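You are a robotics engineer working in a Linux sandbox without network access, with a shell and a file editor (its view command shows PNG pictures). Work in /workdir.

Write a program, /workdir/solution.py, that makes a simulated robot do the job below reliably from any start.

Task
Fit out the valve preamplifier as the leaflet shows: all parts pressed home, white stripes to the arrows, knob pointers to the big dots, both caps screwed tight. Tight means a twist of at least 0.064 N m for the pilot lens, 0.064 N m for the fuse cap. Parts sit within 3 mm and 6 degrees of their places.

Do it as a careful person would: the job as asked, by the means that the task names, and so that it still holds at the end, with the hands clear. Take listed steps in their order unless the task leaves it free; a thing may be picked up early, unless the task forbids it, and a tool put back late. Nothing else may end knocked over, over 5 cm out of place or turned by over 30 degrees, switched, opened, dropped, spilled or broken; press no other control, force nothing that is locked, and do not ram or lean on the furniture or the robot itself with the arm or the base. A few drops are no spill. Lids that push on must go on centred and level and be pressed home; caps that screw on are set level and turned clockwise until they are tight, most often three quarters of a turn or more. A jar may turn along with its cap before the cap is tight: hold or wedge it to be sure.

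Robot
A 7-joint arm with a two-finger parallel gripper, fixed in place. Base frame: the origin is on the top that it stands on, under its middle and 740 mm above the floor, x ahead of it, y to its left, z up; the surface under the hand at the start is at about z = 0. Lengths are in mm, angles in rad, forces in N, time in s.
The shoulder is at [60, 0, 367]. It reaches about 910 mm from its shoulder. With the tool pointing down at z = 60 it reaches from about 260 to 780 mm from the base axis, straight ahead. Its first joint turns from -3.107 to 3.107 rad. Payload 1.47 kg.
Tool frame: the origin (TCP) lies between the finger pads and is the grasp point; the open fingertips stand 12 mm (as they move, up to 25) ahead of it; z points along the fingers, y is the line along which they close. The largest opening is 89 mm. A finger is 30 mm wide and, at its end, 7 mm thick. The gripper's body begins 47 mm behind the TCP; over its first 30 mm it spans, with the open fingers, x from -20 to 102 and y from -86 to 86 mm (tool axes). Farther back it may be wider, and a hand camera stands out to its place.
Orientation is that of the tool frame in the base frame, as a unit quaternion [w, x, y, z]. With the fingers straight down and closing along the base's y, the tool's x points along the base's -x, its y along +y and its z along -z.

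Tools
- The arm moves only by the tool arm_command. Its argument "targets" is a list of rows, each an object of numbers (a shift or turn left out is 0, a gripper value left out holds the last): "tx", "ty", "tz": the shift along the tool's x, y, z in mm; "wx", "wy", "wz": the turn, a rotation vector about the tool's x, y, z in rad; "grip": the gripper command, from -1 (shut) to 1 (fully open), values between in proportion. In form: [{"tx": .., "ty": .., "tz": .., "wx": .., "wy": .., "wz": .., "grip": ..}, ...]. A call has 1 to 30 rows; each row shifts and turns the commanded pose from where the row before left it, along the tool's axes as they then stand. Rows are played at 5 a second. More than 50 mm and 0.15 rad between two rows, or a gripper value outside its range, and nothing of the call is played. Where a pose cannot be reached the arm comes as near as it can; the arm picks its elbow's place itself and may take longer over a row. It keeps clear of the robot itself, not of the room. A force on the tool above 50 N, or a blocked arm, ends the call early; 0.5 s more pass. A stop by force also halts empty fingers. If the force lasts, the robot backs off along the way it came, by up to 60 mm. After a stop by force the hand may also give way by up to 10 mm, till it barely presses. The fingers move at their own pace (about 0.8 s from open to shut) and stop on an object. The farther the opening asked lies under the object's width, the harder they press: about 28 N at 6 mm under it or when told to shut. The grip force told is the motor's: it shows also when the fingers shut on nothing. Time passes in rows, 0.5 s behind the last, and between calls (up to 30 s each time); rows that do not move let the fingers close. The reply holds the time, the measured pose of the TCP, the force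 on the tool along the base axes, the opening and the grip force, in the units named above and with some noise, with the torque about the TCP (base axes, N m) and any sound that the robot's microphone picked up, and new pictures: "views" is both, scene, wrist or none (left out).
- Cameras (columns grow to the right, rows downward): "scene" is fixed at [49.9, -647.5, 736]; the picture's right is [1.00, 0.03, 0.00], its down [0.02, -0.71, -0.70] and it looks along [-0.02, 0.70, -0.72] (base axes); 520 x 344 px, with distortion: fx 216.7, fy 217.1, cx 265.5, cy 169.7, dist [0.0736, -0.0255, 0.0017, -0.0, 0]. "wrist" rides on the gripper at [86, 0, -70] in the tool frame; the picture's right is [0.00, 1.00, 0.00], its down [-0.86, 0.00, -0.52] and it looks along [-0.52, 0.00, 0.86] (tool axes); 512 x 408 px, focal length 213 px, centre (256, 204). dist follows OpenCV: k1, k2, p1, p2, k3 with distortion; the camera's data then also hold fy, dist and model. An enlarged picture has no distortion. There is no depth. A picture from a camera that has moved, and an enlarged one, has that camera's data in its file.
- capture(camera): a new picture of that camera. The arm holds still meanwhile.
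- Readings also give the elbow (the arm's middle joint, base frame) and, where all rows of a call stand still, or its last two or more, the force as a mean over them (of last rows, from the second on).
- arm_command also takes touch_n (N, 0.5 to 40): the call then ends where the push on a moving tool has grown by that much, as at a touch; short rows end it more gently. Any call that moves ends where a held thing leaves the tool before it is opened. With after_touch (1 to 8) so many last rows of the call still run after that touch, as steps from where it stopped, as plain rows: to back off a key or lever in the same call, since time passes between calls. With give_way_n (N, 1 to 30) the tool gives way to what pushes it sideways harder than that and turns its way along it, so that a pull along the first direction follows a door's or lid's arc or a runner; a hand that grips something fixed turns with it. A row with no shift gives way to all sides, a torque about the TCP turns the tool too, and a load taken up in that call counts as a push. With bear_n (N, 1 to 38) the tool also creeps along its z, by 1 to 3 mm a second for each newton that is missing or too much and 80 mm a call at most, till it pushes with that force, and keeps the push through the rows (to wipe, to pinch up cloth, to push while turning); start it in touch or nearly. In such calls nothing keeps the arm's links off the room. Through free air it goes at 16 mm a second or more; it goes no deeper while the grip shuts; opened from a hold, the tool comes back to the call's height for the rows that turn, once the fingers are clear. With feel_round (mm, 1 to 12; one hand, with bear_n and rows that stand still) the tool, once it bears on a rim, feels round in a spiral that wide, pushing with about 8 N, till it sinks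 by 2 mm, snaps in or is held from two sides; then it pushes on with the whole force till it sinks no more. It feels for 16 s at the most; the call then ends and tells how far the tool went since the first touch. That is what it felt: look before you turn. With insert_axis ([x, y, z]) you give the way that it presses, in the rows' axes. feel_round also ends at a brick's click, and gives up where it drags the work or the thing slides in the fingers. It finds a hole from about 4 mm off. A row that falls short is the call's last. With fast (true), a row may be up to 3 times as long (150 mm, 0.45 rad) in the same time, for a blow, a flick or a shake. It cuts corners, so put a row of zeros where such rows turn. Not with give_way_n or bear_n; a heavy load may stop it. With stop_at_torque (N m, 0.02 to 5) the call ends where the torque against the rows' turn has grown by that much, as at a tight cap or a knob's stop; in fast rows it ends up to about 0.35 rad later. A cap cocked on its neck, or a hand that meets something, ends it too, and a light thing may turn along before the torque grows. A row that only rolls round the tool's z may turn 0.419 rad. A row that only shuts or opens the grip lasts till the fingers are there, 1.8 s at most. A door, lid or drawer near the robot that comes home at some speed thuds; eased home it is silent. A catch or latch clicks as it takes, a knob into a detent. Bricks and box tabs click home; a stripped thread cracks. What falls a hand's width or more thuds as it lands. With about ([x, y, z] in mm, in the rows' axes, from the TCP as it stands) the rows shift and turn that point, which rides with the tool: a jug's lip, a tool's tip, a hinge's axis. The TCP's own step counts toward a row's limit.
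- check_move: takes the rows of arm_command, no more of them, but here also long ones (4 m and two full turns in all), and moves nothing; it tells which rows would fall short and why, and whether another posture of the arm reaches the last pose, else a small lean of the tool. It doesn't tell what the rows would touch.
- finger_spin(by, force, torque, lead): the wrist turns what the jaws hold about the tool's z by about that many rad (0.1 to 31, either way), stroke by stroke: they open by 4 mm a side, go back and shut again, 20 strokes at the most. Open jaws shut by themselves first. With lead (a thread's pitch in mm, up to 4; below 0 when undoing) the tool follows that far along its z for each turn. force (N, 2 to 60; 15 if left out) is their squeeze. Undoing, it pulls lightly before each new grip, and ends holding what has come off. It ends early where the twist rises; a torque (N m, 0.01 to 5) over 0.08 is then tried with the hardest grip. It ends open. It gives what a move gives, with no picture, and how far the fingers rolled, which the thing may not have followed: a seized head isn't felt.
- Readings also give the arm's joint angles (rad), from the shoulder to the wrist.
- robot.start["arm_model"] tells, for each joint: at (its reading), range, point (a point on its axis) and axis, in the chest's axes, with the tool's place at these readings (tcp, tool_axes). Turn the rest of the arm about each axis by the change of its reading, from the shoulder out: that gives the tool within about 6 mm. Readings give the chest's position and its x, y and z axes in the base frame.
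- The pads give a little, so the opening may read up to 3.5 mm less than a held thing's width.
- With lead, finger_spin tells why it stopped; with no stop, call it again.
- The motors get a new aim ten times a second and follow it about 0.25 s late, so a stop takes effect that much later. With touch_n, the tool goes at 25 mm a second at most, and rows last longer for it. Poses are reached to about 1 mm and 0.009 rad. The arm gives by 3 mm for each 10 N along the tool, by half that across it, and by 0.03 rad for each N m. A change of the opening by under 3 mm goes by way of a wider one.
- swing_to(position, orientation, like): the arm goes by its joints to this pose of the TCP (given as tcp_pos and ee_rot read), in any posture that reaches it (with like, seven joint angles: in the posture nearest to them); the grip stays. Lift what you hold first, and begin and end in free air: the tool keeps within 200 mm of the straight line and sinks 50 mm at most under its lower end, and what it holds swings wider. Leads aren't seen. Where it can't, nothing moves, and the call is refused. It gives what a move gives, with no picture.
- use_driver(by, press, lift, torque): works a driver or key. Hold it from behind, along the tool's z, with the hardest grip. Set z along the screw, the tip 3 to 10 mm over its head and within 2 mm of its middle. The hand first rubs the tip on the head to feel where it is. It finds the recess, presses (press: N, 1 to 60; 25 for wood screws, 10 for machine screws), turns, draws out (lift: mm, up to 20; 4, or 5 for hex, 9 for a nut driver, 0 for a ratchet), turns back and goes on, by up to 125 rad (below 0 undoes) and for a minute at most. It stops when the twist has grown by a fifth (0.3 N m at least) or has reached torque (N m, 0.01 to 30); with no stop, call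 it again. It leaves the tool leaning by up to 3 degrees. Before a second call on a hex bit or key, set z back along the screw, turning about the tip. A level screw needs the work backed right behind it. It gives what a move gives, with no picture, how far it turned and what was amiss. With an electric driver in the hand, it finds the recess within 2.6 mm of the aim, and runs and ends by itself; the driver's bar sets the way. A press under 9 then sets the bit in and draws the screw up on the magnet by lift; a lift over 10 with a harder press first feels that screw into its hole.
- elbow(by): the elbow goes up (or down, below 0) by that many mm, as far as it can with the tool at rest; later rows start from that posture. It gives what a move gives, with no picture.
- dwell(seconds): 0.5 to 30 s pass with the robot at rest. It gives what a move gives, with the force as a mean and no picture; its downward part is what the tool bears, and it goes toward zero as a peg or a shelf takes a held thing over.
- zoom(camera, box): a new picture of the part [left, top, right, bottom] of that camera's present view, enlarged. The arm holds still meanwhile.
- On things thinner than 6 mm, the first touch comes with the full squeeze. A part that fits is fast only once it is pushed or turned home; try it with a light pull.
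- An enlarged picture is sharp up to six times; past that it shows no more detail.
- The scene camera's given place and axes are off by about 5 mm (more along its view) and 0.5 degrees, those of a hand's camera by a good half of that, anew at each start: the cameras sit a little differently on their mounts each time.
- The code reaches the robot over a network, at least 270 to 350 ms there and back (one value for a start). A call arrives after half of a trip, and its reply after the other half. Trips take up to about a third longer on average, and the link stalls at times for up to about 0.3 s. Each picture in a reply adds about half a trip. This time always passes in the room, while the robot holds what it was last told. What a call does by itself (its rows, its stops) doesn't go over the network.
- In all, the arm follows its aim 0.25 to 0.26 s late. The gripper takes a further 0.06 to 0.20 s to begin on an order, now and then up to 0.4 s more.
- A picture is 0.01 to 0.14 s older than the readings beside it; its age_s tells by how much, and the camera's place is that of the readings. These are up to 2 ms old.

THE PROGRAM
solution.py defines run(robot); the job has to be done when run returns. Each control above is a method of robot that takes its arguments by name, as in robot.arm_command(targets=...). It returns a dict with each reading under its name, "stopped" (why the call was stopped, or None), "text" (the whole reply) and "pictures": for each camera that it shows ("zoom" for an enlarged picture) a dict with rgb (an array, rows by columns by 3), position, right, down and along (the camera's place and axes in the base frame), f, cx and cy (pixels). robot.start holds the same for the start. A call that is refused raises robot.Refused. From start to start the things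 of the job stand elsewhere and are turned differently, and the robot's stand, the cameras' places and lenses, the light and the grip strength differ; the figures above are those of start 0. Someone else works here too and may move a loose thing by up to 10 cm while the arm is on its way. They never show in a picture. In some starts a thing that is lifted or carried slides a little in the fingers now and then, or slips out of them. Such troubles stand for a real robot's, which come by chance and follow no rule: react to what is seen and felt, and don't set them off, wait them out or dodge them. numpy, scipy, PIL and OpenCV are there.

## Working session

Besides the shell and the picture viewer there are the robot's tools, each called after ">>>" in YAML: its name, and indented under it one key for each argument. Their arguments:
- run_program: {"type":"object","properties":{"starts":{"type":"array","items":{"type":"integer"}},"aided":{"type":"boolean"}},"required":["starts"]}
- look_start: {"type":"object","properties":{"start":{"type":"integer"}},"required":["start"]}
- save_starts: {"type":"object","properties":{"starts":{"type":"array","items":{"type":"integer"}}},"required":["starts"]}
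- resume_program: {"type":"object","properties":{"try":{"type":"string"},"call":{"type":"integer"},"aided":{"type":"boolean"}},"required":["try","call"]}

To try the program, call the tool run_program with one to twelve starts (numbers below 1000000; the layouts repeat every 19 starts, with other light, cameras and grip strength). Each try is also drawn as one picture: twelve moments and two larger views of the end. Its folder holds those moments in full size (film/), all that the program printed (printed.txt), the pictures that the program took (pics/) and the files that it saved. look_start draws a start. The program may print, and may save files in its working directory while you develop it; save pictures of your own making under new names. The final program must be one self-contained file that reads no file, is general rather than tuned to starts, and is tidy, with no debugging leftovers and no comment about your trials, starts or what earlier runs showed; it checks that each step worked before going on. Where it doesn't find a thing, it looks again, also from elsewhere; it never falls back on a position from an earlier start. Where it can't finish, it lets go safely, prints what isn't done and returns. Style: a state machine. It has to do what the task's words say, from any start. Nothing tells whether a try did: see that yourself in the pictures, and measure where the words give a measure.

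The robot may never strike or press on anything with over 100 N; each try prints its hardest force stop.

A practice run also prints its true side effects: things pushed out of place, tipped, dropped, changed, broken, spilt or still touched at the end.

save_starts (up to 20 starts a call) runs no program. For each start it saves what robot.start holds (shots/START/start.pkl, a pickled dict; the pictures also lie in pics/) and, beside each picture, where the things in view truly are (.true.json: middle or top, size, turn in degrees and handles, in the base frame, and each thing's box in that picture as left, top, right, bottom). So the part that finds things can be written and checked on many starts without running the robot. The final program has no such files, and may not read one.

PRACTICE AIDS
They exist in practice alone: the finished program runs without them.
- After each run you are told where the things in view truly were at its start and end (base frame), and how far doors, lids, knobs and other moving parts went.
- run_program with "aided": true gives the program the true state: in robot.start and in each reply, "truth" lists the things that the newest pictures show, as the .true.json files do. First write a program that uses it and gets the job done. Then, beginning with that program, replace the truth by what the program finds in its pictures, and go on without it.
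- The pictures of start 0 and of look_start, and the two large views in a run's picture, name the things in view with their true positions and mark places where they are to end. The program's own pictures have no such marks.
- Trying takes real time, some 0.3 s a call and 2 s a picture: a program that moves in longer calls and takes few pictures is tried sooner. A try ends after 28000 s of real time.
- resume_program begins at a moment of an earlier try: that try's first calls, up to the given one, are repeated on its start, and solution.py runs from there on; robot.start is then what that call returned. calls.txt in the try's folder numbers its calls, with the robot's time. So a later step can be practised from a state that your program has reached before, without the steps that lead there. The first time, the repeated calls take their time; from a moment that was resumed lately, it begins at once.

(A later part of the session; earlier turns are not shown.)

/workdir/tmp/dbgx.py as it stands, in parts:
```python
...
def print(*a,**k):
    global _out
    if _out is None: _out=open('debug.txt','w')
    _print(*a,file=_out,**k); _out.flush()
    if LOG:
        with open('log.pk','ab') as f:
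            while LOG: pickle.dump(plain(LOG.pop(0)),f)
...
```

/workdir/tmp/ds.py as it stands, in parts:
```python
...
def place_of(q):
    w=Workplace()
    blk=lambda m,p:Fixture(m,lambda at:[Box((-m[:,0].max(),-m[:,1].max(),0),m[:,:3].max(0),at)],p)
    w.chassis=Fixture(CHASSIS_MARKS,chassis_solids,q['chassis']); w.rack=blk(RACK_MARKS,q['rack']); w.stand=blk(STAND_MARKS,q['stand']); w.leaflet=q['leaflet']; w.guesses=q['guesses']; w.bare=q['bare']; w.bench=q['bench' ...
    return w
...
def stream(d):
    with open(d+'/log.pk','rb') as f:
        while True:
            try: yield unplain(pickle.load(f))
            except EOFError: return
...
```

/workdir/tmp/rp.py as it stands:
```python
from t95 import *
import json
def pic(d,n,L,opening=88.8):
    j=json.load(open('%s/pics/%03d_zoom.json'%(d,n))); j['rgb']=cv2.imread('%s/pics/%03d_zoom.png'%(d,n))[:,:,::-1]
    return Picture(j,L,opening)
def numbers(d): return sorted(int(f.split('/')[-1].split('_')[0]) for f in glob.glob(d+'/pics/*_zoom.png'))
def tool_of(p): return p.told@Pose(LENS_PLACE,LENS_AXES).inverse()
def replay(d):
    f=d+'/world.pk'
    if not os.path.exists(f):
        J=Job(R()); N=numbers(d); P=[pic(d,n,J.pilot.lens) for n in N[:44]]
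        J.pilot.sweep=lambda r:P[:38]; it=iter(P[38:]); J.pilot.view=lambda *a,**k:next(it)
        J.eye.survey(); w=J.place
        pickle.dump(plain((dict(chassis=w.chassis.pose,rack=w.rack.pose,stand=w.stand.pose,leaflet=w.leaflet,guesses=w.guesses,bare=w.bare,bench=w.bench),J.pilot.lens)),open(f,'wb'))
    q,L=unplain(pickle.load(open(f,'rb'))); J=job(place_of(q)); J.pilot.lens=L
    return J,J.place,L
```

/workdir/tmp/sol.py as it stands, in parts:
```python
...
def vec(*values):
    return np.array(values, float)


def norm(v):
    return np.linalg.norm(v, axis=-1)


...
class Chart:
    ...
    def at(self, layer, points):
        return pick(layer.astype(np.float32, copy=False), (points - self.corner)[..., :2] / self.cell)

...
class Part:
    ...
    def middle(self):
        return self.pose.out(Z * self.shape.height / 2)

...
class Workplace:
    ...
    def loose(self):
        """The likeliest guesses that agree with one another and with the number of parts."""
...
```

>>> run_program:
  starts: [19,20,21,22,25,27,28,31,34,36]
  aided: true

```text
start 19: the program ran to its end; ended at 1783 s after 1033 calls; force stops 0; side effects: none; picture: runs/036_start19/film.png
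truly, at the start (base frame, mm): preamplifier chassis middle [437.0, 162.0, 56.0], turned 137.0 degrees; short glass valve middle [801.0, 371.0, 15.0], turned -37.0 degrees; short glass valve middle [491.0, 317.0, 15.0], turned 47.0 degrees; short glass valve middle [712.0, 89.0, 39.0], turned 74.0 degrees; tall glass valve middle [854.0, 274.0, 19.0], turned 178.0 degrees; tall glass valve middle [795.0, 200.0, 18.0], turned 0.0 degrees; rectifier glass valve middle [649.0, 70.0, 47.0], turned -49.0 degrees; input transformer middle [741.0, 426.0, 18.0], turned -50.0 degrees; output transformer middle [439.0, 375.0, 35.0], turned 67.0 degrees; valve shield middle [576.0, -30.0, 43.0], turned -89.0 degrees; valve shield middle [309.0, -283.0, 43.0], turned -78.0 degrees; valve shield middle [67.0, -170.0, 43.0], turned -156.0 degrees; pointer knob middle [413.0, -121.0, 10.0], turned 43.0 degrees; pointer knob middle [327.0, -31.0, 10.0], turned 176.0 degrees; pointer knob middle [335.0, -218.0, 10.0], turned -42.0 degrees; pointer knob middle [421.0, -188.0, 10.0], turned 96.0 degrees
truly, at the end (base frame, mm): preamplifier chassis middle [437.0, 162.0, 56.0], turned 137.0 degrees; cartridge fuse middle [184.0, -2.0, 16.0], turned 41.0 degrees; short glass valve middle [433.0, 158.0, 95.0], turned 138.0 degrees; short glass valve middle [386.0, 201.0, 95.0], turned 138.0 degrees; short glass valve middle [480.0, 115.0, 95.0], turned 138.0 degrees; tall glass valve middle [310.0, -191.0, 19.0], turned 36.0 degrees; tall glass valve middle [484.0, 24.0, 109.0], turned 136.0 degrees; rectifier glass valve middle [384.0, 116.0, 103.0], turned 136.0 degrees; input transformer middle [527.0, 71.0, 91.0], turned 135.0 degrees; output transformer middle [338.0, 244.0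, 91.0], turned 136.0 degrees; valve shield middle [564.0, -42.0, 20.0], turned 64.0 degrees; valve shield middle [480.0, 115.0, 97.0], turned -43.0 degrees; valve shield middle [67.0, -170.0, 43.0], turned -156.0 degrees; pointer knob middle [413.0, -121.0, 10.0], turned 43.0 degrees; pointer knob middle [327.0, -31.0, 10.0], turned 176.0 degrees; pointer knob middle [294.0, -247.0, 10.0], turned -9.0 degrees
fitted 8 t 1782.6 cpu 360 MB 260

start 20: the program ran to its end; ended at 1701 s after 964 calls; force stops 0; side effects: none; picture: runs/036_start20/film.png
truly, at the start (base frame, mm): preamplifier chassis middle [275.0, 390.0, 56.0], turned -90.0 degrees; short glass valve middle [136.0, 799.0, 39.0], turned -99.0 degrees; short glass valve middle [80.0, 652.0, 39.0], turned -76.0 degrees; short glass valve middle [434.0, 677.0, 39.0], turned 20.0 degrees; tall glass valve middle [90.0, 556.0, 19.0], turned -13.0 degrees; tall glass valve middle [112.0, 483.0, 19.0], turned 116.0 degrees; rectifier glass valve middle [401.0, 600.0, 47.0], turned -83.0 degrees; input transformer middle [259.0, 604.0, 41.0], turned -61.0 degrees; output transformer middle [101.0, 360.0, 35.0], turned -119.0 degrees; valve shield middle [429.0, 371.0, 43.0], turned -111.0 degrees; valve shield middle [231.0, 118.0, 43.0], turned -34.0 degrees; valve shield middle [318.0, 173.0, 43.0], turned 156.0 degrees; pointer knob middle [307.0, 88.0, 10.0], turned -135.0 degrees; pointer knob middle [411.0, -47.0, 10.0], turned 77.0 degrees; pointer knob middle [432.0, 165.0, 10.0], turned -25.0 degrees; pointer knob middle [280.0, -67.0, 10.0], turned 97.0 degrees
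truly, at the end (base frame, mm): preamplifier chassis middle [275.0, 390.0, 56.0], turned -90.0 degrees; cartridge fuse middle [151.0, 128.0, 16.0], turned 72.0 degrees; short glass valve middle [281.0, 454.0, 95.0], turned -89.0 degrees; short glass valve middle [281.0, 326.0, 95.0], turned -90.0 degrees; short glass valve middle [281.0, 390.0, 95.0], turned -90.0 degrees; tall glass valve middle [345.0, 450.0, 109.0], turned -90.0 degrees; tall glass valve middle [345.0, 518.0, 109.0], turned -90.0 degrees; rectifier glass valve middle [345.0, 382.0, 103.0], turned -93.0 degrees; input transformer middle [281.0, 518.0, 91.0], turned -93.0 degrees; output transformer middle [281.0, 262.0, 91.0], turned -90.0 degrees; valve shield middle [429.0, 371.0, 43.0], turned -111.0 degrees; valve shield middle [281.0, 454.0, 97.0], turned -91.0 degrees; valve shield middle [325.0, 656.0, 40.0], turned 174.0 degrees; pointer knob middle [307.0, 88.0, 10.0], turned -135.0 degrees; pointer knob middle [411.0, -47.0, 10.0], turned 77.0 degrees; pointer knob middle [432.0, 165.0, 10.0], turned -25.0 degrees
fitted 9 t 1701.2 cpu 254 MB 224

start 21: the program ran to its end; ended at 1865 s after 860 calls; force stops 0; side effects: none; picture: runs/036_start21/film.png
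truly, at the start (base frame, mm): preamplifier chassis middle [255.0, 355.0, 56.0], turned -92.0 degrees; short glass valve middle [151.0, 684.0, 39.0], turned -158.0 degrees; short glass valve middle [441.0, 584.0, 39.0], turned -23.0 degrees; short glass valve middle [102.0, 485.0, 39.0], turned 177.0 degrees; tall glass valve middle [447.0, 499.0, 19.0], turned -176.0 degrees; tall glass valve middle [112.0, 587.0, 19.0], turned -46.0 degrees; rectifier glass valve middle [-1.0, 579.0, 47.0], turned 149.0 degrees; input transformer middle [485.0, 654.0, 35.0], turned -73.0 degrees; output transformer middle [470.0, 719.0, 35.0], turned -148.0 degrees; valve shield middle [422.0, 395.0, 43.0], turned -165.0 degrees; valve shield middle [389.0, 14.0, 43.0], turned -49.0 degrees; valve shield middle [524.0, 9.0, 43.0], turned 132.0 degrees; pointer knob middle [326.0, -69.0, 10.0], turned 81.0 degrees; pointer knob middle [46.0, 383.0, 10.0], turned -14.0 degrees; pointer knob middle [345.0, 148.0, 10.0], turned 49.0 degrees; pointer knob middle [393.0, 275.0, 10.0], turned 85.0 degrees
truly, at the end (base frame, mm): preamplifier chassis middle [255.0, 355.0, 56.0], turned -92.0 degrees; cartridge fuse middle [259.0, 93.0, 16.0], turned 53.0 degrees; short glass valve middle [261.0, 354.0, 95.0], turned -91.0 degrees; short glass valve middle [264.0, 418.0, 95.0], turned -93.0 degrees; short glass valve middle [112.0, 859.0, 16.0], turned 111.0 degrees; tall glass valve middle [330.0, 480.0, 109.0], turned -92.0 degrees; tall glass valve middle [328.0, 412.0, 109.0], turned -94.0 degrees; rectifier glass valve middle [295.0, 401.0, 70.0], turned 177.0 degrees; input transformer middle [485.0, 654.0, 35.0], turned -73.0 degrees; output transformer middle [470.0,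 719.0, 35.0], turned -148.0 degrees; valve shield middle [422.0, 395.0, 43.0], turned -165.0 degrees; valve shield middle [389.0, 14.0, 43.0], turned -49.0 degrees; valve shield middle [524.0, 9.0, 43.0], turned 132.0 degrees; pointer knob middle [326.0, -69.0, 10.0], turned 81.0 degrees; pointer knob middle [46.0, 383.0, 10.0], turned -14.0 degrees; pointer knob middle [345.0, 148.0, 10.0], turned 49.0 degrees
reply = self.arm.robot.zoom(camera="wrist", box=[int(side) for side in box])
  File "solution.py", line 2704, in f
    if time.time()-s.t0>LIMIT[0] or s.t>LIMIT[1]: raise RuntimeError('watchdog')
                                                  ^^^^^^^^^^^^^^^^^^^^^^^^^^^^^^
RuntimeError: watchdog

fitted 4 t 1864.2 cpu 597 MB 224

start 22: the program ran to its end; ended at 1907 s after 1107 calls; force stops 0; side effects: amp input transformer is still touched; picture: runs/036_start22/film.png
truly, at the start (base frame, mm): preamplifier chassis middle [488.0, -177.0, 56.0], turned 180.0 degrees; cartridge fuse middle [274.0, 33.0, 16.0], turned -7.0 degrees; short glass valve middle [802.0, 8.0, 39.0], turned -166.0 degrees; short glass valve middle [692.0, 94.0, 39.0], turned 151.0 degrees; short glass valve middle [830.0, -249.0, 45.0], turned -17.0 degrees; tall glass valve middle [806.0, -339.0, 19.0], turned 100.0 degrees; tall glass valve middle [502.0, -334.0, 19.0], turned 67.0 degrees; rectifier glass valve middle [877.0, -42.0, 47.0], turned -114.0 degrees; input transformer middle [611.0, -337.0, 35.0], turned 133.0 degrees; output transformer middle [621.0, 75.0, 35.0], turned -109.0 degrees; valve shield middle [222.0, -235.0, 43.0], turned -164.0 degrees; valve shield middle [358.0, -334.0, 43.0], turned -142.0 degrees; valve shield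 middle [228.0, -465.0, 43.0], turned -89.0 degrees; pointer knob middle [165.0, -77.0, 10.0], turned 57.0 degrees; pointer knob middle [359.0, -23.0, 10.0], turned 63.0 degrees; pointer knob middle [493.0, 49.0, 10.0], turned -137.0 degrees
truly, at the end (base frame, mm): preamplifier chassis middle [488.0, -177.0, 56.0], turned 180.0 degrees; short glass valve middle [552.0, -183.0, 95.0], turned -177.0 degrees; short glass valve middle [424.0, -183.0, 95.0], turned 179.0 degrees; short glass valve middle [488.0, -183.0, 95.0], turned 177.0 degrees; tall glass valve middle [548.0, -247.0, 109.0], turned 176.0 degrees; tall glass valve middle [616.0, -247.0, 109.0], turned 178.0 degrees; rectifier glass valve middle [480.0, -247.0, 103.0], turned 177.0 degrees; input transformer middle [622.0, -220.0, 229.0], turned 116.0 degrees; output transformer middle [621.0, 75.0, 35.0], turned -109.0 degrees; valve shield middle [552.0, -183.0, 97.0], turned -68.0 degrees; valve shield middle [772.0, -176.0, 40.0], turned -92.0 degrees; valve shield middle [228.0, -465.0, 43.0], turned -89.0 degrees; pointer knob middle [165.0, -77.0, 10.0], turned 57.0 degrees; pointer knob middle [359.0, -23.0, 10.0], turned 63.0 degrees; pointer knob middle [493.0, 52.0, 10.0], turned -137.0 degrees; pointer knob middle [44.0, -236.0, 10.0], turned 35.0 degrees
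rol)(**arguments)
                 ~~~~~~~~~~~~~~~~~~~~~~~~~~~~^^^^^^^^^^^^^
  File "solution.py", line 2704, in f
    if time.time()-s.t0>LIMIT[0] or s.t>LIMIT[1]: raise RuntimeError('watchdog')
                                                  ^^^^^^^^^^^^^^^^^^^^^^^^^^^^^^
RuntimeError: watchdog

fitted 7 t 1906.7 cpu 322 MB 239

start 25: the program ran to its end; ended at 1474 s after 849 calls; force stops 0; side effects: none; picture: runs/036_start25/film.png
truly, at the start (base frame, mm): preamplifier chassis middle [208.0, 288.0, 56.0], turned -3.0 degrees; cartridge fuse middle [189.0, 120.0, 16.0], turned 85.0 degrees; short glass valve middle [128.0, 435.0, 39.0], turned 152.0 degrees; short glass valve middle [194.0, 690.0, 39.0], turned 56.0 degrees; short glass valve middle [18.0, 617.0, 39.0], turned 60.0 degrees; tall glass valve middle [397.0, 663.0, 19.0], turned -170.0 degrees; tall glass valve middle [370.0, 734.0, 20.0], turned -36.0 degrees; rectifier glass valve middle [275.0, 435.0, 47.0], turned 137.0 degrees; input transformer middle [426.0, 384.0, 35.0], turned -68.0 degrees; output transformer middle [105.0, 548.0, 35.0], turned 132.0 degrees; valve shield middle [389.0, 77.0, 43.0], turned -140.0 degrees; valve shield middle [422.0, 148.0, 43.0], turned 156.0 degrees; valve shield middle [258.0, 126.0, 43.0], turned -26.0 degrees; pointer knob middle [429.0, 291.0, 10.0], turned -84.0 degrees; pointer knob middle [399.0, -55.0, 10.0], turned -154.0 degrees; pointer knob middle [416.0, 220.0, 10.0], turned -80.0 degrees
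truly, at the end (base frame, mm): preamplifier chassis middle [208.0, 288.0, 56.0], turned -3.0 degrees; cartridge fuse middle [189.0, 120.0, 16.0], turned 85.0 degrees; short glass valve middle [272.0, 290.0, 95.0], turned -4.0 degrees; short glass valve middle [208.0, 294.0, 95.0], turned -5.0 degrees; tall glass valve middle [84.0, 365.0, 109.0], turned -5.0 degrees; tall glass valve middle [370.0, 734.0, 20.0], turned -36.0 degrees; rectifier glass valve middle [220.0, 357.0, 103.0], turned -1.0 degrees; input transformer middle [81.0, 301.0, 91.0], turned -5.0 degrees; output transformer middle [336.0, 286.0, 91.0], turned -3.0 degrees; valve shield middle [144.0, 297.0, 97.0], turned 78.0 degrees; valve shield middle [422.0, 148.0, 43.0], turned 156.0 degrees; valve shield middle [214.0, 167.0, 20.0], turned 87.0 degrees; pointer knob middle [429.0, 291.0, 10.0], turned -84.0 degrees; pointer knob middle [399.0, -55.0, 10.0], turned -154.0 degrees; pointer knob middle [416.0, 220.0, 10.0], turned -80.0 degrees; pointer knob middle [480.0, -65.0, 10.0], turned 179.0 degrees
fitted 8 t 1474.2 cpu 290 MB 269

start 27: the program ran to its end; ended at 1721 s after 1008 calls; force stops 0; side effects: none; picture: runs/036_start27/film.png
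truly, at the start (base frame, mm): preamplifier chassis middle [462.0, -146.0, 56.0], turned -135.0 degrees; short glass valve middle [445.0, 183.0, 39.0], turned -122.0 degrees; short glass valve middle [278.0, -98.0, 39.0], turned 118.0 degrees; tall glass valve middle [352.0, 3.0, 19.0], turned 100.0 degrees; tall glass valve middle [209.0, -10.0, 19.0], turned -171.0 degrees; rectifier glass valve middle [249.0, -213.0, 47.0], turned -133.0 degrees; input transformer middle [366.0, 236.0, 35.0], turned 129.0 degrees; output transformer middle [399.0, 43.0, 35.0], turned 146.0 degrees; valve shield middle [796.0, -231.0, 43.0], turned 19.0 degrees; valve shield middle [699.0, -412.0, 43.0], turned 118.0 degrees; valve shield middle [673.0, -146.0, 43.0], turned -10.0 degrees; pointer knob middle [603.0, -195.0, 10.0], turned 124.0 degrees; pointer knob middle [742.0, -194.0, 10.0], turned 81.0 degrees; pointer knob middle [722.0, -94.0, 10.0], turned -123.0 degrees; pointer knob middle [621.0, -267.0, 10.0], turned -112.0 degrees; pilot bulb middle [756.0, -118.0, 14.0], turned -56.0 degrees
truly, at the end (base frame, mm): preamplifier chassis middle [461.0, -146.0, 56.0], turned -135.0 degrees; short glass valve middle [466.0, -150.0, 95.0], turned -134.0 degrees; short glass valve middle [421.0, -196.0, 95.0], turned -136.0 degrees; tall glass valve middle [553.0, -153.0, 109.0], turned -131.0 degrees; tall glass valve middle [601.0, -105.0, 109.0], turned -136.0 degrees; rectifier glass valve middle [487.0, -174.0, 70.0], turned 134.0 degrees; input transformer middle [556.0, -59.0, 91.0], turned -135.0 degrees; output transformer middle [376.0, -241.0, 91.0], turned -137.0 degrees; valve shield middle [604.0, -406.0, 20.0], turned 116.0 degrees; valve shield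 middle [699.0, -412.0, 43.0], turned 118.0 degrees; valve shield middle [511.0, -105.0, 97.0], turned 27.0 degrees; pointer knob middle [602.0, -191.0, 10.0], turned 124.0 degrees; pointer knob middle [742.0, -194.0, 10.0], turned 81.0 degrees; pointer knob middle [722.0, -94.0, 10.0], turned -123.0 degrees; pointer knob middle [621.0, -267.0, 10.0], turned -112.0 degrees; pilot bulb middle [756.0, -118.0, 14.0], turned -56.0 degrees
fitted 8 t 1720.4 cpu 360 MB 274

start 28: the program ran to its end; ended at 1901 s after 1070 calls; force stops 0; side effects: amp output transformer is still touched; picture: runs/036_start28/film.png
truly, at the start (base frame, mm): preamplifier chassis middle [335.0, -208.0, 56.0], turned 180.0 degrees; short glass valve middle [693.0, -393.0, 39.0], turned 62.0 degrees; short glass valve middle [635.0, -360.0, 39.0], turned -106.0 degrees; short glass valve middle [450.0, -379.0, 39.0], turned -121.0 degrees; tall glass valve middle [737.0, -292.0, 19.0], turned -4.0 degrees; tall glass valve middle [580.0, -395.0, 19.0], turned 0.0 degrees; rectifier glass valve middle [377.0, -371.0, 47.0], turned 154.0 degrees; input transformer middle [590.0, -12.0, 35.0], turned -50.0 degrees; output transformer middle [484.0, -34.0, 35.0], turned -91.0 degrees; valve shield middle [211.0, -39.0, 43.0], turned -79.0 degrees; valve shield middle [197.0, -376.0, 43.0], turned 32.0 degrees; valve shield middle [44.0, -317.0, 43.0], turned 83.0 degrees; pointer knob middle [-76.0, -489.0, 10.0], turned 153.0 degrees; pointer knob middle [338.0, -61.0, 10.0], turned -159.0 degrees; pointer knob middle [64.0, -258.0, 10.0], turned 101.0 degrees; pointer knob middle [135.0, -189.0, 10.0], turned -82.0 degrees
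truly, at the end (base frame, mm): preamplifier chassis middle [335.0, -208.0, 56.0], turned 180.0 degrees; short glass valve middle [335.0, -214.0, 95.0], turned 178.0 degrees; short glass valve middle [271.0, -214.0, 95.0], turned 179.0 degrees; tall glass valve middle [394.0, -278.0, 109.0], turned 180.0 degrees; tall glass valve middle [462.0, -278.0, 109.0], turned -180.0 degrees; rectifier glass valve middle [326.0, -278.0, 103.0], turned 179.0 degrees; input transformer middle [463.0, -214.0, 91.0], turned -180.0 degrees; output transformer middle [561.0, -158.0, 71.0], turned 144.0 degrees; valve shield middle [399.0, -214.0, 97.0], turned -65.0 degrees; valve shield middle [197.0, -376.0, 43.0], turned 32.0 degrees; valve shield middle [368.0, -243.0, 97.0], turned -65.0 degrees; pointer knob middle [-76.0, -489.0, 10.0], turned 153.0 degrees; pointer knob middle [338.0, -61.0, 10.0], turned -159.0 degrees; pointer knob middle [64.0, -258.0, 10.0], turned 101.0 degrees; pointer knob middle [135.0, -189.0, 10.0], turned -82.0 degrees; pilot lens middle [39.0, -549.0, 16.0], turned -164.0 degrees
rol)(**arguments)
                 ~~~~~~~~~~~~~~~~~~~~~~~~~~~~^^^^^^^^^^^^^
  File "solution.py", line 2704, in f
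    if time.time()-s.t0>LIMIT[0] or s.t>LIMIT[1]: raise RuntimeError('watchdog')
                                                  ^^^^^^^^^^^^^^^^^^^^^^^^^^^^^^
RuntimeError: watchdog

fitted 8 t 1901.0 cpu 285 MB 225

start 31: the program ran to its end; ended at 1575 s after 869 calls; force stops 0; side effects: none; picture: runs/036_start31/film.png
truly, at the start (base frame, mm): preamplifier chassis middle [275.0, 190.0, 56.0], turned -90.0 degrees; cartridge fuse middle [174.0, -61.0, 16.0], turned 116.0 degrees; short glass valve middle [72.0, 346.0, 39.0], turned 28.0 degrees; short glass valve middle [112.0, 614.0, 39.0], turned 40.0 degrees; short glass valve middle [420.0, 590.0, 39.0], turned -84.0 degrees; tall glass valve middle [194.0, 635.0, 21.0], turned 24.0 degrees; tall glass valve middle [150.0, 398.0, 19.0], turned 5.0 degrees; rectifier glass valve middle [413.0, 482.0, 47.0], turned -63.0 degrees; input transformer middle [431.0, 331.0, 35.0], turned 70.0 degrees; output transformer middle [503.0, 448.0, 35.0], turned 148.0 degrees; valve shield middle [322.0, -46.0, 43.0], turned -164.0 degrees; valve shield middle [423.0, 224.0, 43.0], turned 71.0 degrees; valve shield middle [379.0, -189.0, 43.0], turned 113.0 degrees; pointer knob middle [414.0, 41.0, 10.0], turned -76.0 degrees; pointer knob middle [427.0, -40.0, 10.0], turned -175.0 degrees; pointer knob middle [390.0, -100.0, 10.0], turned 94.0 degrees
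truly, at the end (base frame, mm): preamplifier chassis middle [275.0, 190.0, 56.0], turned -90.0 degrees; short glass valve middle [281.0, 126.0, 95.0], turned -88.0 degrees; short glass valve middle [281.0, 254.0, 95.0], turned -90.0 degrees; short glass valve middle [281.0, 190.0, 95.0], turned -90.0 degrees; tall glass valve middle [345.0, 318.0, 109.0], turned -90.0 degrees; tall glass valve middle [345.0, 250.0, 109.0], turned -89.0 degrees; rectifier glass valve middle [345.0, 182.0, 103.0], turned -90.0 degrees; output transformer middle [281.0, 62.0, 91.0], turned -88.0 degrees; valve shield middle [281.0, 254.0, 97.0], turned -179.0 degrees; valve shield middle [423.0, 224.0, 43.0], turned 71.0 degrees; valve shield middle [431.0, 151.0, 20.0], turned 134.0 degrees; pointer knob middle [414.0, 41.0, 10.0], turned -76.0 degrees; pointer knob middle [427.0, -40.0, 10.0], turned -175.0 degrees; pointer knob middle [390.0, -100.0, 10.0], turned 94.0 degrees; pointer knob middle [211.0, -204.0, 10.0], turned 32.0 degrees; pilot bulb middle [403.0, 197.0, 5.0], turned -120.0 degrees
fitted 8 t 1575.2 cpu 367 MB 290

start 34: the program ran to its end; ended at 1904 s after 1131 calls; force stops 0; side effects: amp input transformer on the floor; picture: runs/036_start34/film.png
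truly, at the start (base frame, mm): preamplifier chassis middle [390.0, -275.0, 56.0], turned 180.0 degrees; cartridge fuse middle [249.0, -114.0, 16.0], turned -27.0 degrees; short glass valve middle [633.0, -18.0, 39.0], turned 127.0 degrees; short glass valve middle [603.0, -122.0, 39.0], turned 116.0 degrees; short glass valve middle [371.0, -70.0, 39.0], turned -172.0 degrees; tall glass valve middle [695.0, -398.0, 19.0], turned -76.0 degrees; tall glass valve middle [448.0, -47.0, 19.0], turned 126.0 degrees; rectifier glass valve middle [702.0, -489.0, 47.0], turned -75.0 degrees; input transformer middle [760.0, -122.0, 35.0], turned -139.0 degrees; output transformer middle [594.0, -426.0, 18.0], turned -3.0 degrees; valve shield middle [-17.0, -386.0, 43.0], turned -177.0 degrees; valve shield middle [59.0, -461.0, 43.0], turned 101.0 degrees; valve shield middle [65.0, -206.0, 43.0], turned -118.0 degrees; pointer knob middle [-14.0, -454.0, 10.0], turned -142.0 degrees; pointer knob middle [186.0, -364.0, 10.0], turned -161.0 degrees; pointer knob middle [151.0, -482.0, 10.0], turned 98.0 degrees
truly, at the end (base frame, mm): preamplifier chassis middle [390.0, -275.0, 56.0], turned -180.0 degrees; short glass valve middle [390.0, -281.0, 95.0], turned 178.0 degrees; short glass valve middle [326.0, -281.0, 95.0], turned 178.0 degrees; short glass valve middle [454.0, -281.0, 95.0], turned -180.0 degrees; tall glass valve middle [450.0, -345.0, 109.0], turned -179.0 degrees; tall glass valve middle [518.0, -345.0, 109.0], turned -178.0 degrees; rectifier glass valve middle [382.0, -345.0, 103.0], turned -179.0 degrees; output transformer middle [262.0, -281.0, 91.0], turned -180.0 degrees; valve shield middle [-17.0, -386.0, 43.0], turned -177.0 degrees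; valve shield middle [454.0, -281.0, 97.0], turned 109.0 degrees; valve shield middle [67.0, -208.0, 43.0], turned -127.0 degrees; pointer knob middle [-14.0, -454.0, 10.0], turned -142.0 degrees; pointer knob middle [186.0, -364.0, 10.0], turned -161.0 degrees; pointer knob middle [151.0, -482.0, 10.0], turned 98.0 degrees; pointer knob middle [402.0, -417.0, 10.0], turned 180.0 degrees; leaflet middle [431.0, -556.0, 133.0], turned 180.0 degrees
reply = self.arm.robot.zoom(camera="wrist", box=[int(side) for side in box])
  File "solution.py", line 2704, in f
    if time.time()-s.t0>LIMIT[0] or s.t>LIMIT[1]: raise RuntimeError('watchdog')
                                                  ^^^^^^^^^^^^^^^^^^^^^^^^^^^^^^
RuntimeError: watchdog

fitted 8 t 1904.1 cpu 338 MB 258

start 36: the program ran to its end; ended at 1752 s after 1028 calls; force stops 0; side effects: none; picture: runs/036_start36/film.png
truly, at the start (base frame, mm): preamplifier chassis middle [138.0, 377.0, 56.0], turned 13.0 degrees; short glass valve middle [403.0, 704.0, 39.0], turned 67.0 degrees; short glass valve middle [77.0, 561.0, 39.0], turned -102.0 degrees; short glass valve middle [341.0, 567.0, 24.0], turned -160.0 degrees; tall glass valve middle [445.0, 469.0, 19.0], turned -150.0 degrees; tall glass valve middle [267.0, 560.0, 18.0], turned -90.0 degrees; rectifier glass valve middle [483.0, 681.0, 47.0], turned 107.0 degrees; input transformer middle [404.0, 609.0, 35.0], turned -11.0 degrees; output transformer middle [367.0, 479.0, 35.0], turned 102.0 degrees; valve shield middle [434.0, 257.0, 43.0], turned -56.0 degrees; valve shield middle [384.0, 130.0, 43.0], turned -144.0 degrees; valve shield middle [275.0, 72.0, 43.0], turned -143.0 degrees; pointer knob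 middle [360.0, -25.0, 10.0], turned 173.0 degrees; pointer knob middle [288.0, -20.0, 10.0], turned -51.0 degrees; pointer knob middle [469.0, 121.0, 10.0], turned 135.0 degrees; pointer knob middle [532.0, 90.0, 10.0], turned -8.0 degrees
truly, at the end (base frame, mm): preamplifier chassis middle [138.0, 377.0, 56.0], turned 13.0 degrees; short glass valve middle [136.0, 383.0, 95.0], turned 13.0 degrees; short glass valve middle [74.0, 368.0, 95.0], turned 13.0 degrees; short glass valve middle [199.0, 398.0, 95.0], turned 13.0 degrees; tall glass valve middle [-3.0, 416.0, 109.0], turned 14.0 degrees; tall glass valve middle [63.0, 431.0, 109.0], turned 13.0 degrees; rectifier glass valve middle [130.0, 447.0, 103.0], turned 15.0 degrees; input transformer middle [12.0, 354.0, 91.0], turned 11.0 degrees; output transformer middle [261.0, 412.0, 91.0], turned 13.0 degrees; valve shield middle [309.0, 275.0, 44.0], turned -74.0 degrees; valve shield middle [74.0, 368.0, 97.0], turned -121.0 degrees; pointer knob middle [360.0, -25.0, 10.0], turned 173.0 degrees; pointer knob middle [288.0, -20.0, 10.0], turned -51.0 degrees; pointer knob middle [469.0, 121.0, 10.0], turned 135.0 degrees; pointer knob middle [532.0, 90.0, 10.0], turned -8.0 degrees; pilot bulb middle [359.0, 201.0, 5.0], turned 43.0 degrees
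fitted 9 t 1751.9 cpu 266 MB 226
```

```bash
cd /workdir; cp tmp/final_035.py solution.py; for s in 19 20 21 22 25 27 28 31 34 36; do echo "#### $s"; awk '/^==/{t=$NF; n++} /^DROP/{printf "\n t%s %s", t, $0; n=0} /^GAVE/{printf "  <<%s after %d>>", $0,n} /^ push /{printf " push"} /^ no plan/{printf " np"} /^ plan/{printf " P%s", ($3=="seat"?"s":"")} /^(pick|carry|put|look|plan|make_room|recover|replan|set_down|check|press|search):/{ if($2!="dropped") printf " [%s]", substr($0,1,48)}' runs/036_start$s/debug.txt | cut -c1-330; echo; done
```

```text
#### 19
 np P Ps Ps Ps P
 t361 DROP power valve [ 438. -190.  255.] 17 29  <<GAVE UP right power valve after 4>> Ps
 t522 DROP rectifier [515. 107. 187.] 10 25 Ps P
 t689 DROP pre valve [659. 191. 132.] 9 26 Ps P Ps P
 t942 DROP pre valve [452. 497.  61.] 8 9 P Ps Ps
 t1149 DROP shield [524.  64. 296.] 4 11 P Ps P
 t1308 DROP input transformer [758. 294. 365.] 7 29 P P Ps Ps
 t1609 DROP output transformer [338. 245. 168.] 12 14 P Ps

#### 20
 Ps Ps
 t188 DROP power valve [327. 446. 154.] 24 27 P P Ps
 t404 DROP rectifier [384. 509. 296.] 3 12 P P Ps Ps Ps
 t753 DROP pre valve [155. 605. 281.] 3 14 Ps Ps P
 t936 DROP pre valve [ 27. 582.  97.] 7 16 P Ps Ps
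 t1112 DROP shield [287. 453. 234.] 14 16 Ps Ps
 t1225 DROP input transformer [253. 608. 289.] 1 12 Ps Ps
 t1359 DROP output transformer [142. 348. 283.] 2 12 P P P Ps

#### 21
 P Ps [put: the power valve did not go in] Ps Ps
 t342 DROP power valve [203. 532. 257.] 7 24 P Ps Ps
 t534 DROP rectifier [329. 344. 247.] 17 22 np np np np np np np np np np np np np np np  <<GAVE UP rectifier after 16>> Ps
 t1426 DROP pre valve [234. 538. 222.] 5 14 Ps np push P Ps P
 t1718 DROP pre valve [ 52. 564.  93.] 17 29

#### 22
 Ps Ps
 t168 DROP power valve [ 545. -232.  324.] 22 29 P [carry: the arm was stopped on its way: stopped i] P Ps
 t430 DROP rectifier [ 696. -170.  299.] 6 18 P P P Ps Ps P Ps Ps Ps
 t988 DROP pre valve [ 551. -182.  222.] 8 13 Ps P Ps P
 t1232 DROP pre valve [ 500. -157.  322.] 5 28 P P P Ps Ps
 t1610 DROP shield [ 554. -184.  236.] 16 17 Ps Ps
 t1740 DROP input transformer [ 608. -337.  282.] 1 13 P P

#### 25
 P Ps  <<GAVE UP right power valve after 6>> Ps
 t373 DROP rectifier [241. 388. 229.] 11 23 Ps Ps
 t493 DROP pre valve [132. 415. 283.] 4 27 Ps Ps P
 t663 DROP pre valve [215. 508. 104.] 17 21 P Ps Ps
 t861 DROP shield [258. 127. 252.] 0 15 P Ps Ps
 t1021 DROP input transformer [342. 393. 290.] 3 17 P Ps Ps
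 t1214 DROP output transformer [183. 499. 226.] 4 22 P P Ps

#### 27
 Ps P
 t175 DROP power valve [351. -17. 204.] 0 18 P Ps Ps
 t387 DROP rectifier [ 504. -202.  207.] 8 12  <<GAVE UP rectifier after 13>> Ps
 t690 DROP pre valve [467. 149. 283.] 2 14 Ps Ps P
 t860 DROP pre valve [273. 287. 188.] 3 12 P P [pick: the arm was stopped on its way: stopped in] P [pick: the arm was stopped on its way: leant on s] P Ps Ps
 t1184 DROP shield [ 510. -104.  234.] 11 12 Ps Ps
 t1312 DROP input transformer [390. 226. 280.] 2 23 Ps P
 t1417 DROP output transformer [373. 109. 132.] 10 18 P P Ps

#### 28
 Ps np push P [pick: the fingers did not close on the power val] P
 t294 DROP power valve [ 594. -176.  195.] 11 18 P Ps
 t432 DROP rectifier [ 325. -277.  172.] 5 7 P [put: the rectifier did not go in] [put: the rectifier did not go in] Ps Ps [put: the power valve did not go in] Ps Ps
 t929 DROP pre valve [ 440. -333.  280.] 3 15 Ps P Ps P
 t1176 DROP pre valve [709.  57.  59.] 18 21 P Ps Ps
 t1372 DROP shield [ 397. -213.  299.] 21 26 Ps P
 t1516 DROP input transformer [ 614. -117.  101.] 20 27 P Ps Ps
 t1735 DROP output transformer [ 207. -214.  241.] 14 19 P Ps

#### 31
 P Ps P
 t257 DROP power valve [ 26. 488. 140.] 9 17 P Ps Ps
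 t448 DROP rectifier [345. 180. 170.] 13 15 Ps Ps
 t576 DROP pre valve [208. 307. 286.] 10 22 Ps Ps P
 t771 DROP pre valve [176. 298. 186.] 1 26 P Ps Ps
 t979 DROP shield [360. 170. 299.] 10 18 P Ps Ps
 t1164 DROP input transformer [311. 328. 274.] 19 29 Ps
 t1272 DROP output transformer [498. 418. 283.] 2 26 Ps  <<GAVE UP input transformer after 10>>

#### 34
 Ps P
 t187 DROP power valve [ 652. -367.  190.] 1 21 P P Ps Ps
 t471 DROP rectifier [ 698. -482.  256.] 0 26 Ps P Ps Ps
 t712 DROP pre valve [631. -16. 282.] 1 15 Ps P P Ps P
 t948 DROP pre valve [558. -54. 140.] 25 29 P Ps Ps
 t1129 DROP shield [  85. -234.  300.] 2 18 Ps [carry: the shield has shifted in the fingers] Ps
 t1251 DROP input transformer [ 694. -175.  280.] 3 14 P [carry: the arm was stopped on its way: stopped i] P
 t1423 DROP output transformer [ 540. -421.  202.] 0 20 P P Ps

#### 36
 P Ps np P P
 t355 DROP power valve [427. 293. 255.] 9 26 P
 t430 DROP rectifier [390. 669. 190.] 3 18 P P Ps P Ps P
 t811 DROP pre valve [116. 640. 139.] 9 22 Ps Ps P
 t984 DROP pre valve [428. 393. 320.] 11 29 P Ps Ps
 t1190 DROP shield [227. 352. 298.] 6 15 Ps Ps
 t1303 DROP input transformer [  5. 350. 159.] 16 18 P Ps P
 t1522 DROP output transformer [183. 667.  88.] 17 19 P Ps
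```

```bash
cd /workdir; for s in 25 19 27 31; do echo "#### $s"; awk '/^DROP|^== right power/&&!f{buf=""} {if(!f) buf=buf"\n"$0} /^GAVE/{f=1}' runs/036_start$s/debug.txt >/dev/null; grep -B32 "^GAVE" runs/036_start$s/debug.txt | grep "identify\|seek\|study\|DROP\|GAVE" | sed "s/'//g; s/\.0,/,/g; s/\.0\]/]/g" | cut -c1-200 | tail -15; done
```

```text
#### 25
 identify power valve [397. 663.  18.] 0.33: [(power valve, 0.36, 0.66), (power valve, 0.35, 0.69), (power valve, 0.29, 0.67), (power valve, 0.23, 0.50), (rectifier, 0.14, 0.29)]
 study power valve [397.2 662.3  18.5] [ 0.16 -0.99  0.03] mark 0.86 views 2 TRUE[-0.2  0.7  0.5] tilt 90/88
 identify power valve [338. 514.  59.] 0.35: [(power valve, 0.37, 0.67), (power valve, 0.37, 0.67), (pre valve, 0.26, 0.50), (rectifier, 0.23, 0.50), (power valve, 0.18, 0.25)]
 study power valve [337.9 514.4  59.4] [0. 0. 1.] mark 0.68 views 2 TRUE[ 0.1  0.6 -0.4] tilt 0/0 yaw 0.4
 seek power valve [208. 288.  -0.] 700 [([128, 434, 53], 0.3), ([272, 434, 53], 0.29), ([123, 434, 51], 0.24), ([422, 149, 53], 0.23)]
 identify power valve [312. 345. 126.] 0.17: [(shield, 0.20, 0.50), (fuse, 0.09, 0.26), (power valve, 0.10, 0.22)]
 identify power valve [ 65. 293.  49.] 0.16: [(power valve, 0.15, 0.24), (power valve, 0.15, 0.23), (power valve, 0.14, 0.24), (power valve, 0.11, 0.35), (fuse, 0.09, 0.20)]
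GAVE UP right power valve
#### 19
 identify power valve [484.  25. 109.] 1.00: [(power valve, 0.34, 0.70), (power valve, 0.16, 0.40), (power valve, 0.15, 0.24), (power valve, 0.13, 0.30), (fuse, 0.10, 0.46)]
 study power valve [484.   24.6 109.1] [-0.  0.  1.] mark 0.52 views 2 TRUE[ 0.  -0.6 -0.1] tilt 0/0 yaw 0.1
 identify power valve [854. 275.  19.] 0.37: [(power valve, 0.38, 0.72), (power valve, 0.37, 0.66), (power valve, 0.35, 0.67), (power valve, 0.29, 0.58), (rectifier, 0.15, 0.43)]
 study power valve [854.  274.9  19.3] [-0.04 -1.   -0.  ] mark 0.22 views 5 TRUE[-0.  -0.9 -0.3] tilt 90/90
DROP power valve [ 438. -190.  255.] 17 29
 seek power valve [ 438. -190.   20.] 200 [([310, -191, 18], 0.23), ([312, -190, 21], 0.17), ([311, -282, 53], 0.15), ([295, -288, 52], 0.14)]
 identify power valve [ 569. -143.   71.] 0.11: [(fuse, 0.17, 0.47), (power valve, 0.18, 0.28), (power valve, 0.17, 0.24), (power valve, 0.17, 0.25), (power valve, 0.17, 0.21)]
 study fuse [ 548.8 -140.5   30.6] [-0.71 -0.71  0.  ] mark 1.00 views 2 
 identify power valve [573. 289.  59.] 0.04: [(black knob, 0.16, 0.07), (fuse cap, 0.15, 0.14)]
 seek power valve [436. 162.  -0.] 700 [([310, -191, 18], 0.3), ([574, -29, 53], 0.23), ([646, 69, 52], 0.22), ([584, -35, 49], 0.22)]
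GAVE UP right power valve
#### 27
 seek rectifier [ 504. -202.   20.] 200 [([506, -220, 38], 0.28), ([524, -203, 39], 0.25), ([488, -173, 69], 0.2), ([330, -162, 34], 0.14)]
 identify rectifier [ 506. -220.   38.] 0.28: [(rectifier, 0.17, 0.24), (rectifier, 0.16, 0.22), (rectifier, 0.16, 0.22), (rectifier, 0.16, 0.19), (fuse, 0.09, 0.16)]
 identify rectifier [ 488. -173.   69.] 0.20: [(rectifier, 0.22, 0.53), (rectifier, 0.22, 0.56), (rectifier, 0.22, 0.55), (fuse, 0.14, 0.56), (shield, 0.15, 0.31)]
 study fuse [ 502.6 -169.9   57.9] [-0.71 -0.71 -0.  ] mark 1.00 views 2 
 identify rectifier [ 330. -162.   34.] 0.14: [(fuse, 0.14, 0.35), (shield, 0.19, 0.25)]
 identify rectifier [475. -16.  37.] 0.13: []
 identify rectifier [583. -42.  38.] 0.13: []
 identify rectifier [ 761. -438.   17.] 0.13: []
 identify rectifier [272. 211.  53.] 0.06: []
 identify rectifier [321. 169.  53.] 0.05: []
 identify rectifier [359. 130.  53.] 0.04: []
 seek rectifier [ 462. -147.   -0.] 700 [([525, -200, 38], 0.33), ([736, -455, 34], 0.27), ([278, -98, 46], 0.27), ([445, 182, 46], 0.27)]
 identify rectifier [ 525. -200.   38.] 0.33: [(rectifier, 0.18, 0.26), (rectifier, 0.18, 0.28), (fuse, 0.10, 0.21), (rectifier, 0.14, 0.23)]
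 identify rectifier [ 736. -455.   34.] 0.27: []
GAVE UP rectifier
#### 31
 seek output transformer [498. 418.  20.] 200 [([502, 448, 35], 0.43), ([503, 453, 38], 0.28), ([496, 441, 37], 0.19), ([502, 444, 35], 0.13)]
 identify output transformer [502. 448.  35.] 0.43: [(output transformer, 0.47, 0.61), (output transformer, 0.47, 0.60), (output transformer, 0.31, 0.46), (black knob, 0.21, 0.25), (input transformer,
 study output transformer [500.9 447.   34.8] [-0.  0.  1.] mark 0.49 views 2 TRUE[0.1 0.  0.2] tilt 0/0 yaw 2.4
 identify input transformer [201. 479.  42.] 0.05: []
 identify input transformer [269. 478.  42.] 0.04: []
 seek input transformer [276. 190.  -0.] 700 [([366, 77, 17], 0.12), ([285, 338, 34], 0.12), ([362, 52, 17], 0.12), ([533, 2, 66], 0.11)]
 identify input transformer [366.  77.  17.] 0.12: [(fuse, 0.20, 0.45), (black knob, 0.24, 0.22), (shield, 0.24, 0.36)]
 study fuse [361.4  71.5 114. ] [ 0. -1. -0.] mark 1.00 views 2 TRUE[-187.4 -132.5  -98. ] tilt 0/90
 identify input transformer [285. 338.  34.] 0.12: [(fuse, 0.08, 0.25)]
 identify input transformer [533.   2.  66.] 0.11: [(fuse, 0.17, 0.44), (shield, 0.22, 0.18)]
 identify input transformer [366. 121.  19.] 0.11: [(fuse, 0.10, 0.32)]
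 identify input transformer [365. 175.  21.] 0.11: [(fuse, 0.13, 0.36)]
GAVE UP input transformer
```

```bash
cd /workdir; cat > tmp/u10.py <<'E'
from rp import *
d='runs/036_start25'
for e in stream(d):
    if e[0]=='world': W=place_of(e[1]); L=e[2]; break
print([(p.kind,p.middle.round(),round(float(p.merit),2)) for p in W.guesses if p.kind=='power valve' or norm(p.middle-vec(370,734,20))<70])
print([(p.kind,p.middle.round(),round(float(p.merit),2)) for p in W.loose() if p.merit<.3])
print(W.chart.at(W.bench,vec(370,734,0)[None]),W.chart.at(W.bare,vec(370,734,0)[None]))
d='runs/036_start31'; T={}
for e in stream(d):
    if e[0] in('nothing','hand','hover','seated'):
        for t in e[-1] or []:
            if t['name']=='input transformer': T[tuple(t['centre'])]=t.get('tilt')
print(T)
E
OMP_NUM_THREADS=1 python3 tmp/u10.py; grep -n -A6 "DROP input" runs/036_start31/debug.txt | cut -c1-220; head -12 runs/036_start25/debug.txt | cut -c1-200;  grep -A12 "== right power" runs/036_start25/debug.txt | grep "==\|identify\|seek" | cut -c1-200 | head -12; ls runs/036_start31/film
```

```text
[('power valve', array([275., 435.,  53.]), 0.32), ('power valve', array([128., 434.,  53.]), 0.32), ('power valve', array([425., 142.,  53.]), 0.18), ('power valve', array([391.,  79.,  53.]), 0.16), ('power valve', array([427., 378.,  53.]), 0.12), ('power valve', array([397., 663.,  18.]), 0.33), ('power valve', array([378., 715.,  18.]), 0.16), ('power valve', array([398., 657.,  17.]), 0.18), ('power valve', array([401., 637.,  19.]), 0.2), ('power valve', array([395., 685.,  18.]), 0.11), ('rectifier', array([362., 725.,  12.]), 0.13), ('pre valve', array([362., 715.,  16.]), 0.13), ('pre valve', array([394., 676.,  17.]), 0.13), ('output transformer', array([392., 695.,  18.]), 0.1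)]
[('fuse', array([189., 119.,  16.]), 0.3)]
[0.] [0.09]
{(431.0, 331.0, 35.0): 0, (434.0, 719.0, 21.0): 96}
177:DROP input transformer [311. 328. 274.] 19 29
178-carry: dropped
179- recover [311. 328. 274.] [-0.7 -0.8 -0.4] 67.0 None [1.415, -0.127, -0.424, 2.33, -0.236, 0.949, 1.059] TRUE[ 186.2  121.6 -218.5] tilt 0/11
180- straighten [1.41, -0.166, -0.4, 2.25, -0.23, 1.068, 1.054] -> [0.892, -0.333, 0.028, 2.166, 0.012, 1.311, 0.843]
181- seek input transformer [311. 328.  20.] 200 [([345.0, 339.0, 26.0], 0.12), ([277.0, 337.0, 34.0], 0.11), ([259.0, 339.0, 24.0], 0.1), ([318.0, 338.0, 24.0], 0.09)]
182-== input transformer t 1232
183- identify input transformer [345. 339.  26.] 0.12: [('fuse', '0.09', '0.23')]
calibrated ['0.92'] [208.4 288.4  -0. ] [ 2.3 -1.1  7.3  1.6 -5.7 -1.3]
 straighten [-0.241, -1.159, -0.958, 2.379, -0.848, 1.648, -0.752] -> [-1.44, -0.335, -0.051, 2.168, -0.019, 1.307, -1.145]
 straighten [0.208, -0.393, 1.237, 2.723, 0.059, 0.661, -0.681] -> [1.166, -0.337, 0.026, 2.173, 0.01, 1.302, -0.841]
calibrated ['0.92'] [208.4 288.4  -0. ] [ 1.8 -1.1  7.5  2.  -4.6 -0.4]
survey [208.4 288.4  -0. ] -3.4 18 [ 1.775 -1.073  7.52   0.002 -0.005 -0.   ]
early []
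== left power valve t 132
 identify power valve [397. 663.  18.] 0.33: [('power valve', '0.36', '0.66'), ('power valve', '0.35', '0.69'), ('power valve', '0.29', '0.67'), ('power valve', '0.23', '0.50'), ('rectifier', '0.14', 
 study power valve [397.2 662.3  18.5] [ 0.16 -0.99  0.03] mark 0.86 views 2 TRUE[-0.2  0.7  0.5] tilt 90/88
 plan 3.0 [338. 514.   6.] slant 45 gap 3.5 w 36.8
 still there: share 0.59 moved [-0.6  0.1 -0.9] mark 3.0 0.63
 take miss [-0.3  0.6  0.4] width 36.5 force [ 0.2 -0.4 -0.6] 23.9
== right power valve t 237
 seek power valve [208. 288.  -0.] 700 [([128.0, 434.0, 53.0], 0.3), ([272.0, 434.0, 53.0], 0.29), ([123.0, 434.0, 51.0], 0.24), ([422.0, 149.0, 53.0], 0.23)]
== right power valve t 312
 identify power valve [312. 345. 126.] 0.17: [('shield', '0.20', '0.50'), ('fuse', '0.09', '0.26'), ('power valve', '0.10', '0.22')]
== right power valve t 354
 identify power valve [ 65. 293.  49.] 0.16: [('power valve', '0.15', '0.24'), ('power valve', '0.15', '0.23'), ('power valve', '0.14', '0.24'), ('power valve', '0.11', '0.35'), ('fuse', '0.09', '0.20
== right power valve t 373
== rectifier t 373
 identify rectifier [275. 436.  46.] 0.51: [('rectifier', '0.33', '0.60'), ('rectifier', '0.32', '0.59'), ('pre valve', '0.23', '0.42'), ('power valve', '0.14', '0.40'), ('power valve', '0.13', '0.35'
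 seek rectifier [241. 388.  20.] 200 [([249.0, 469.0, 27.0], 0.2), ([132.0, 436.0, 45.0], 0.19), ([420.0, 313.0, 39.0], 0.18), ([134.0, 436.0, 46.0], 0.17)]
00_0s.png
01_35s.png
02_122s.png
03_182s.png
04_253s.png
05_354s.png
06_552s.png
07_762s.png
08_957s.png
09_1123s.png
10_1384s.png
11_1575s.png
```

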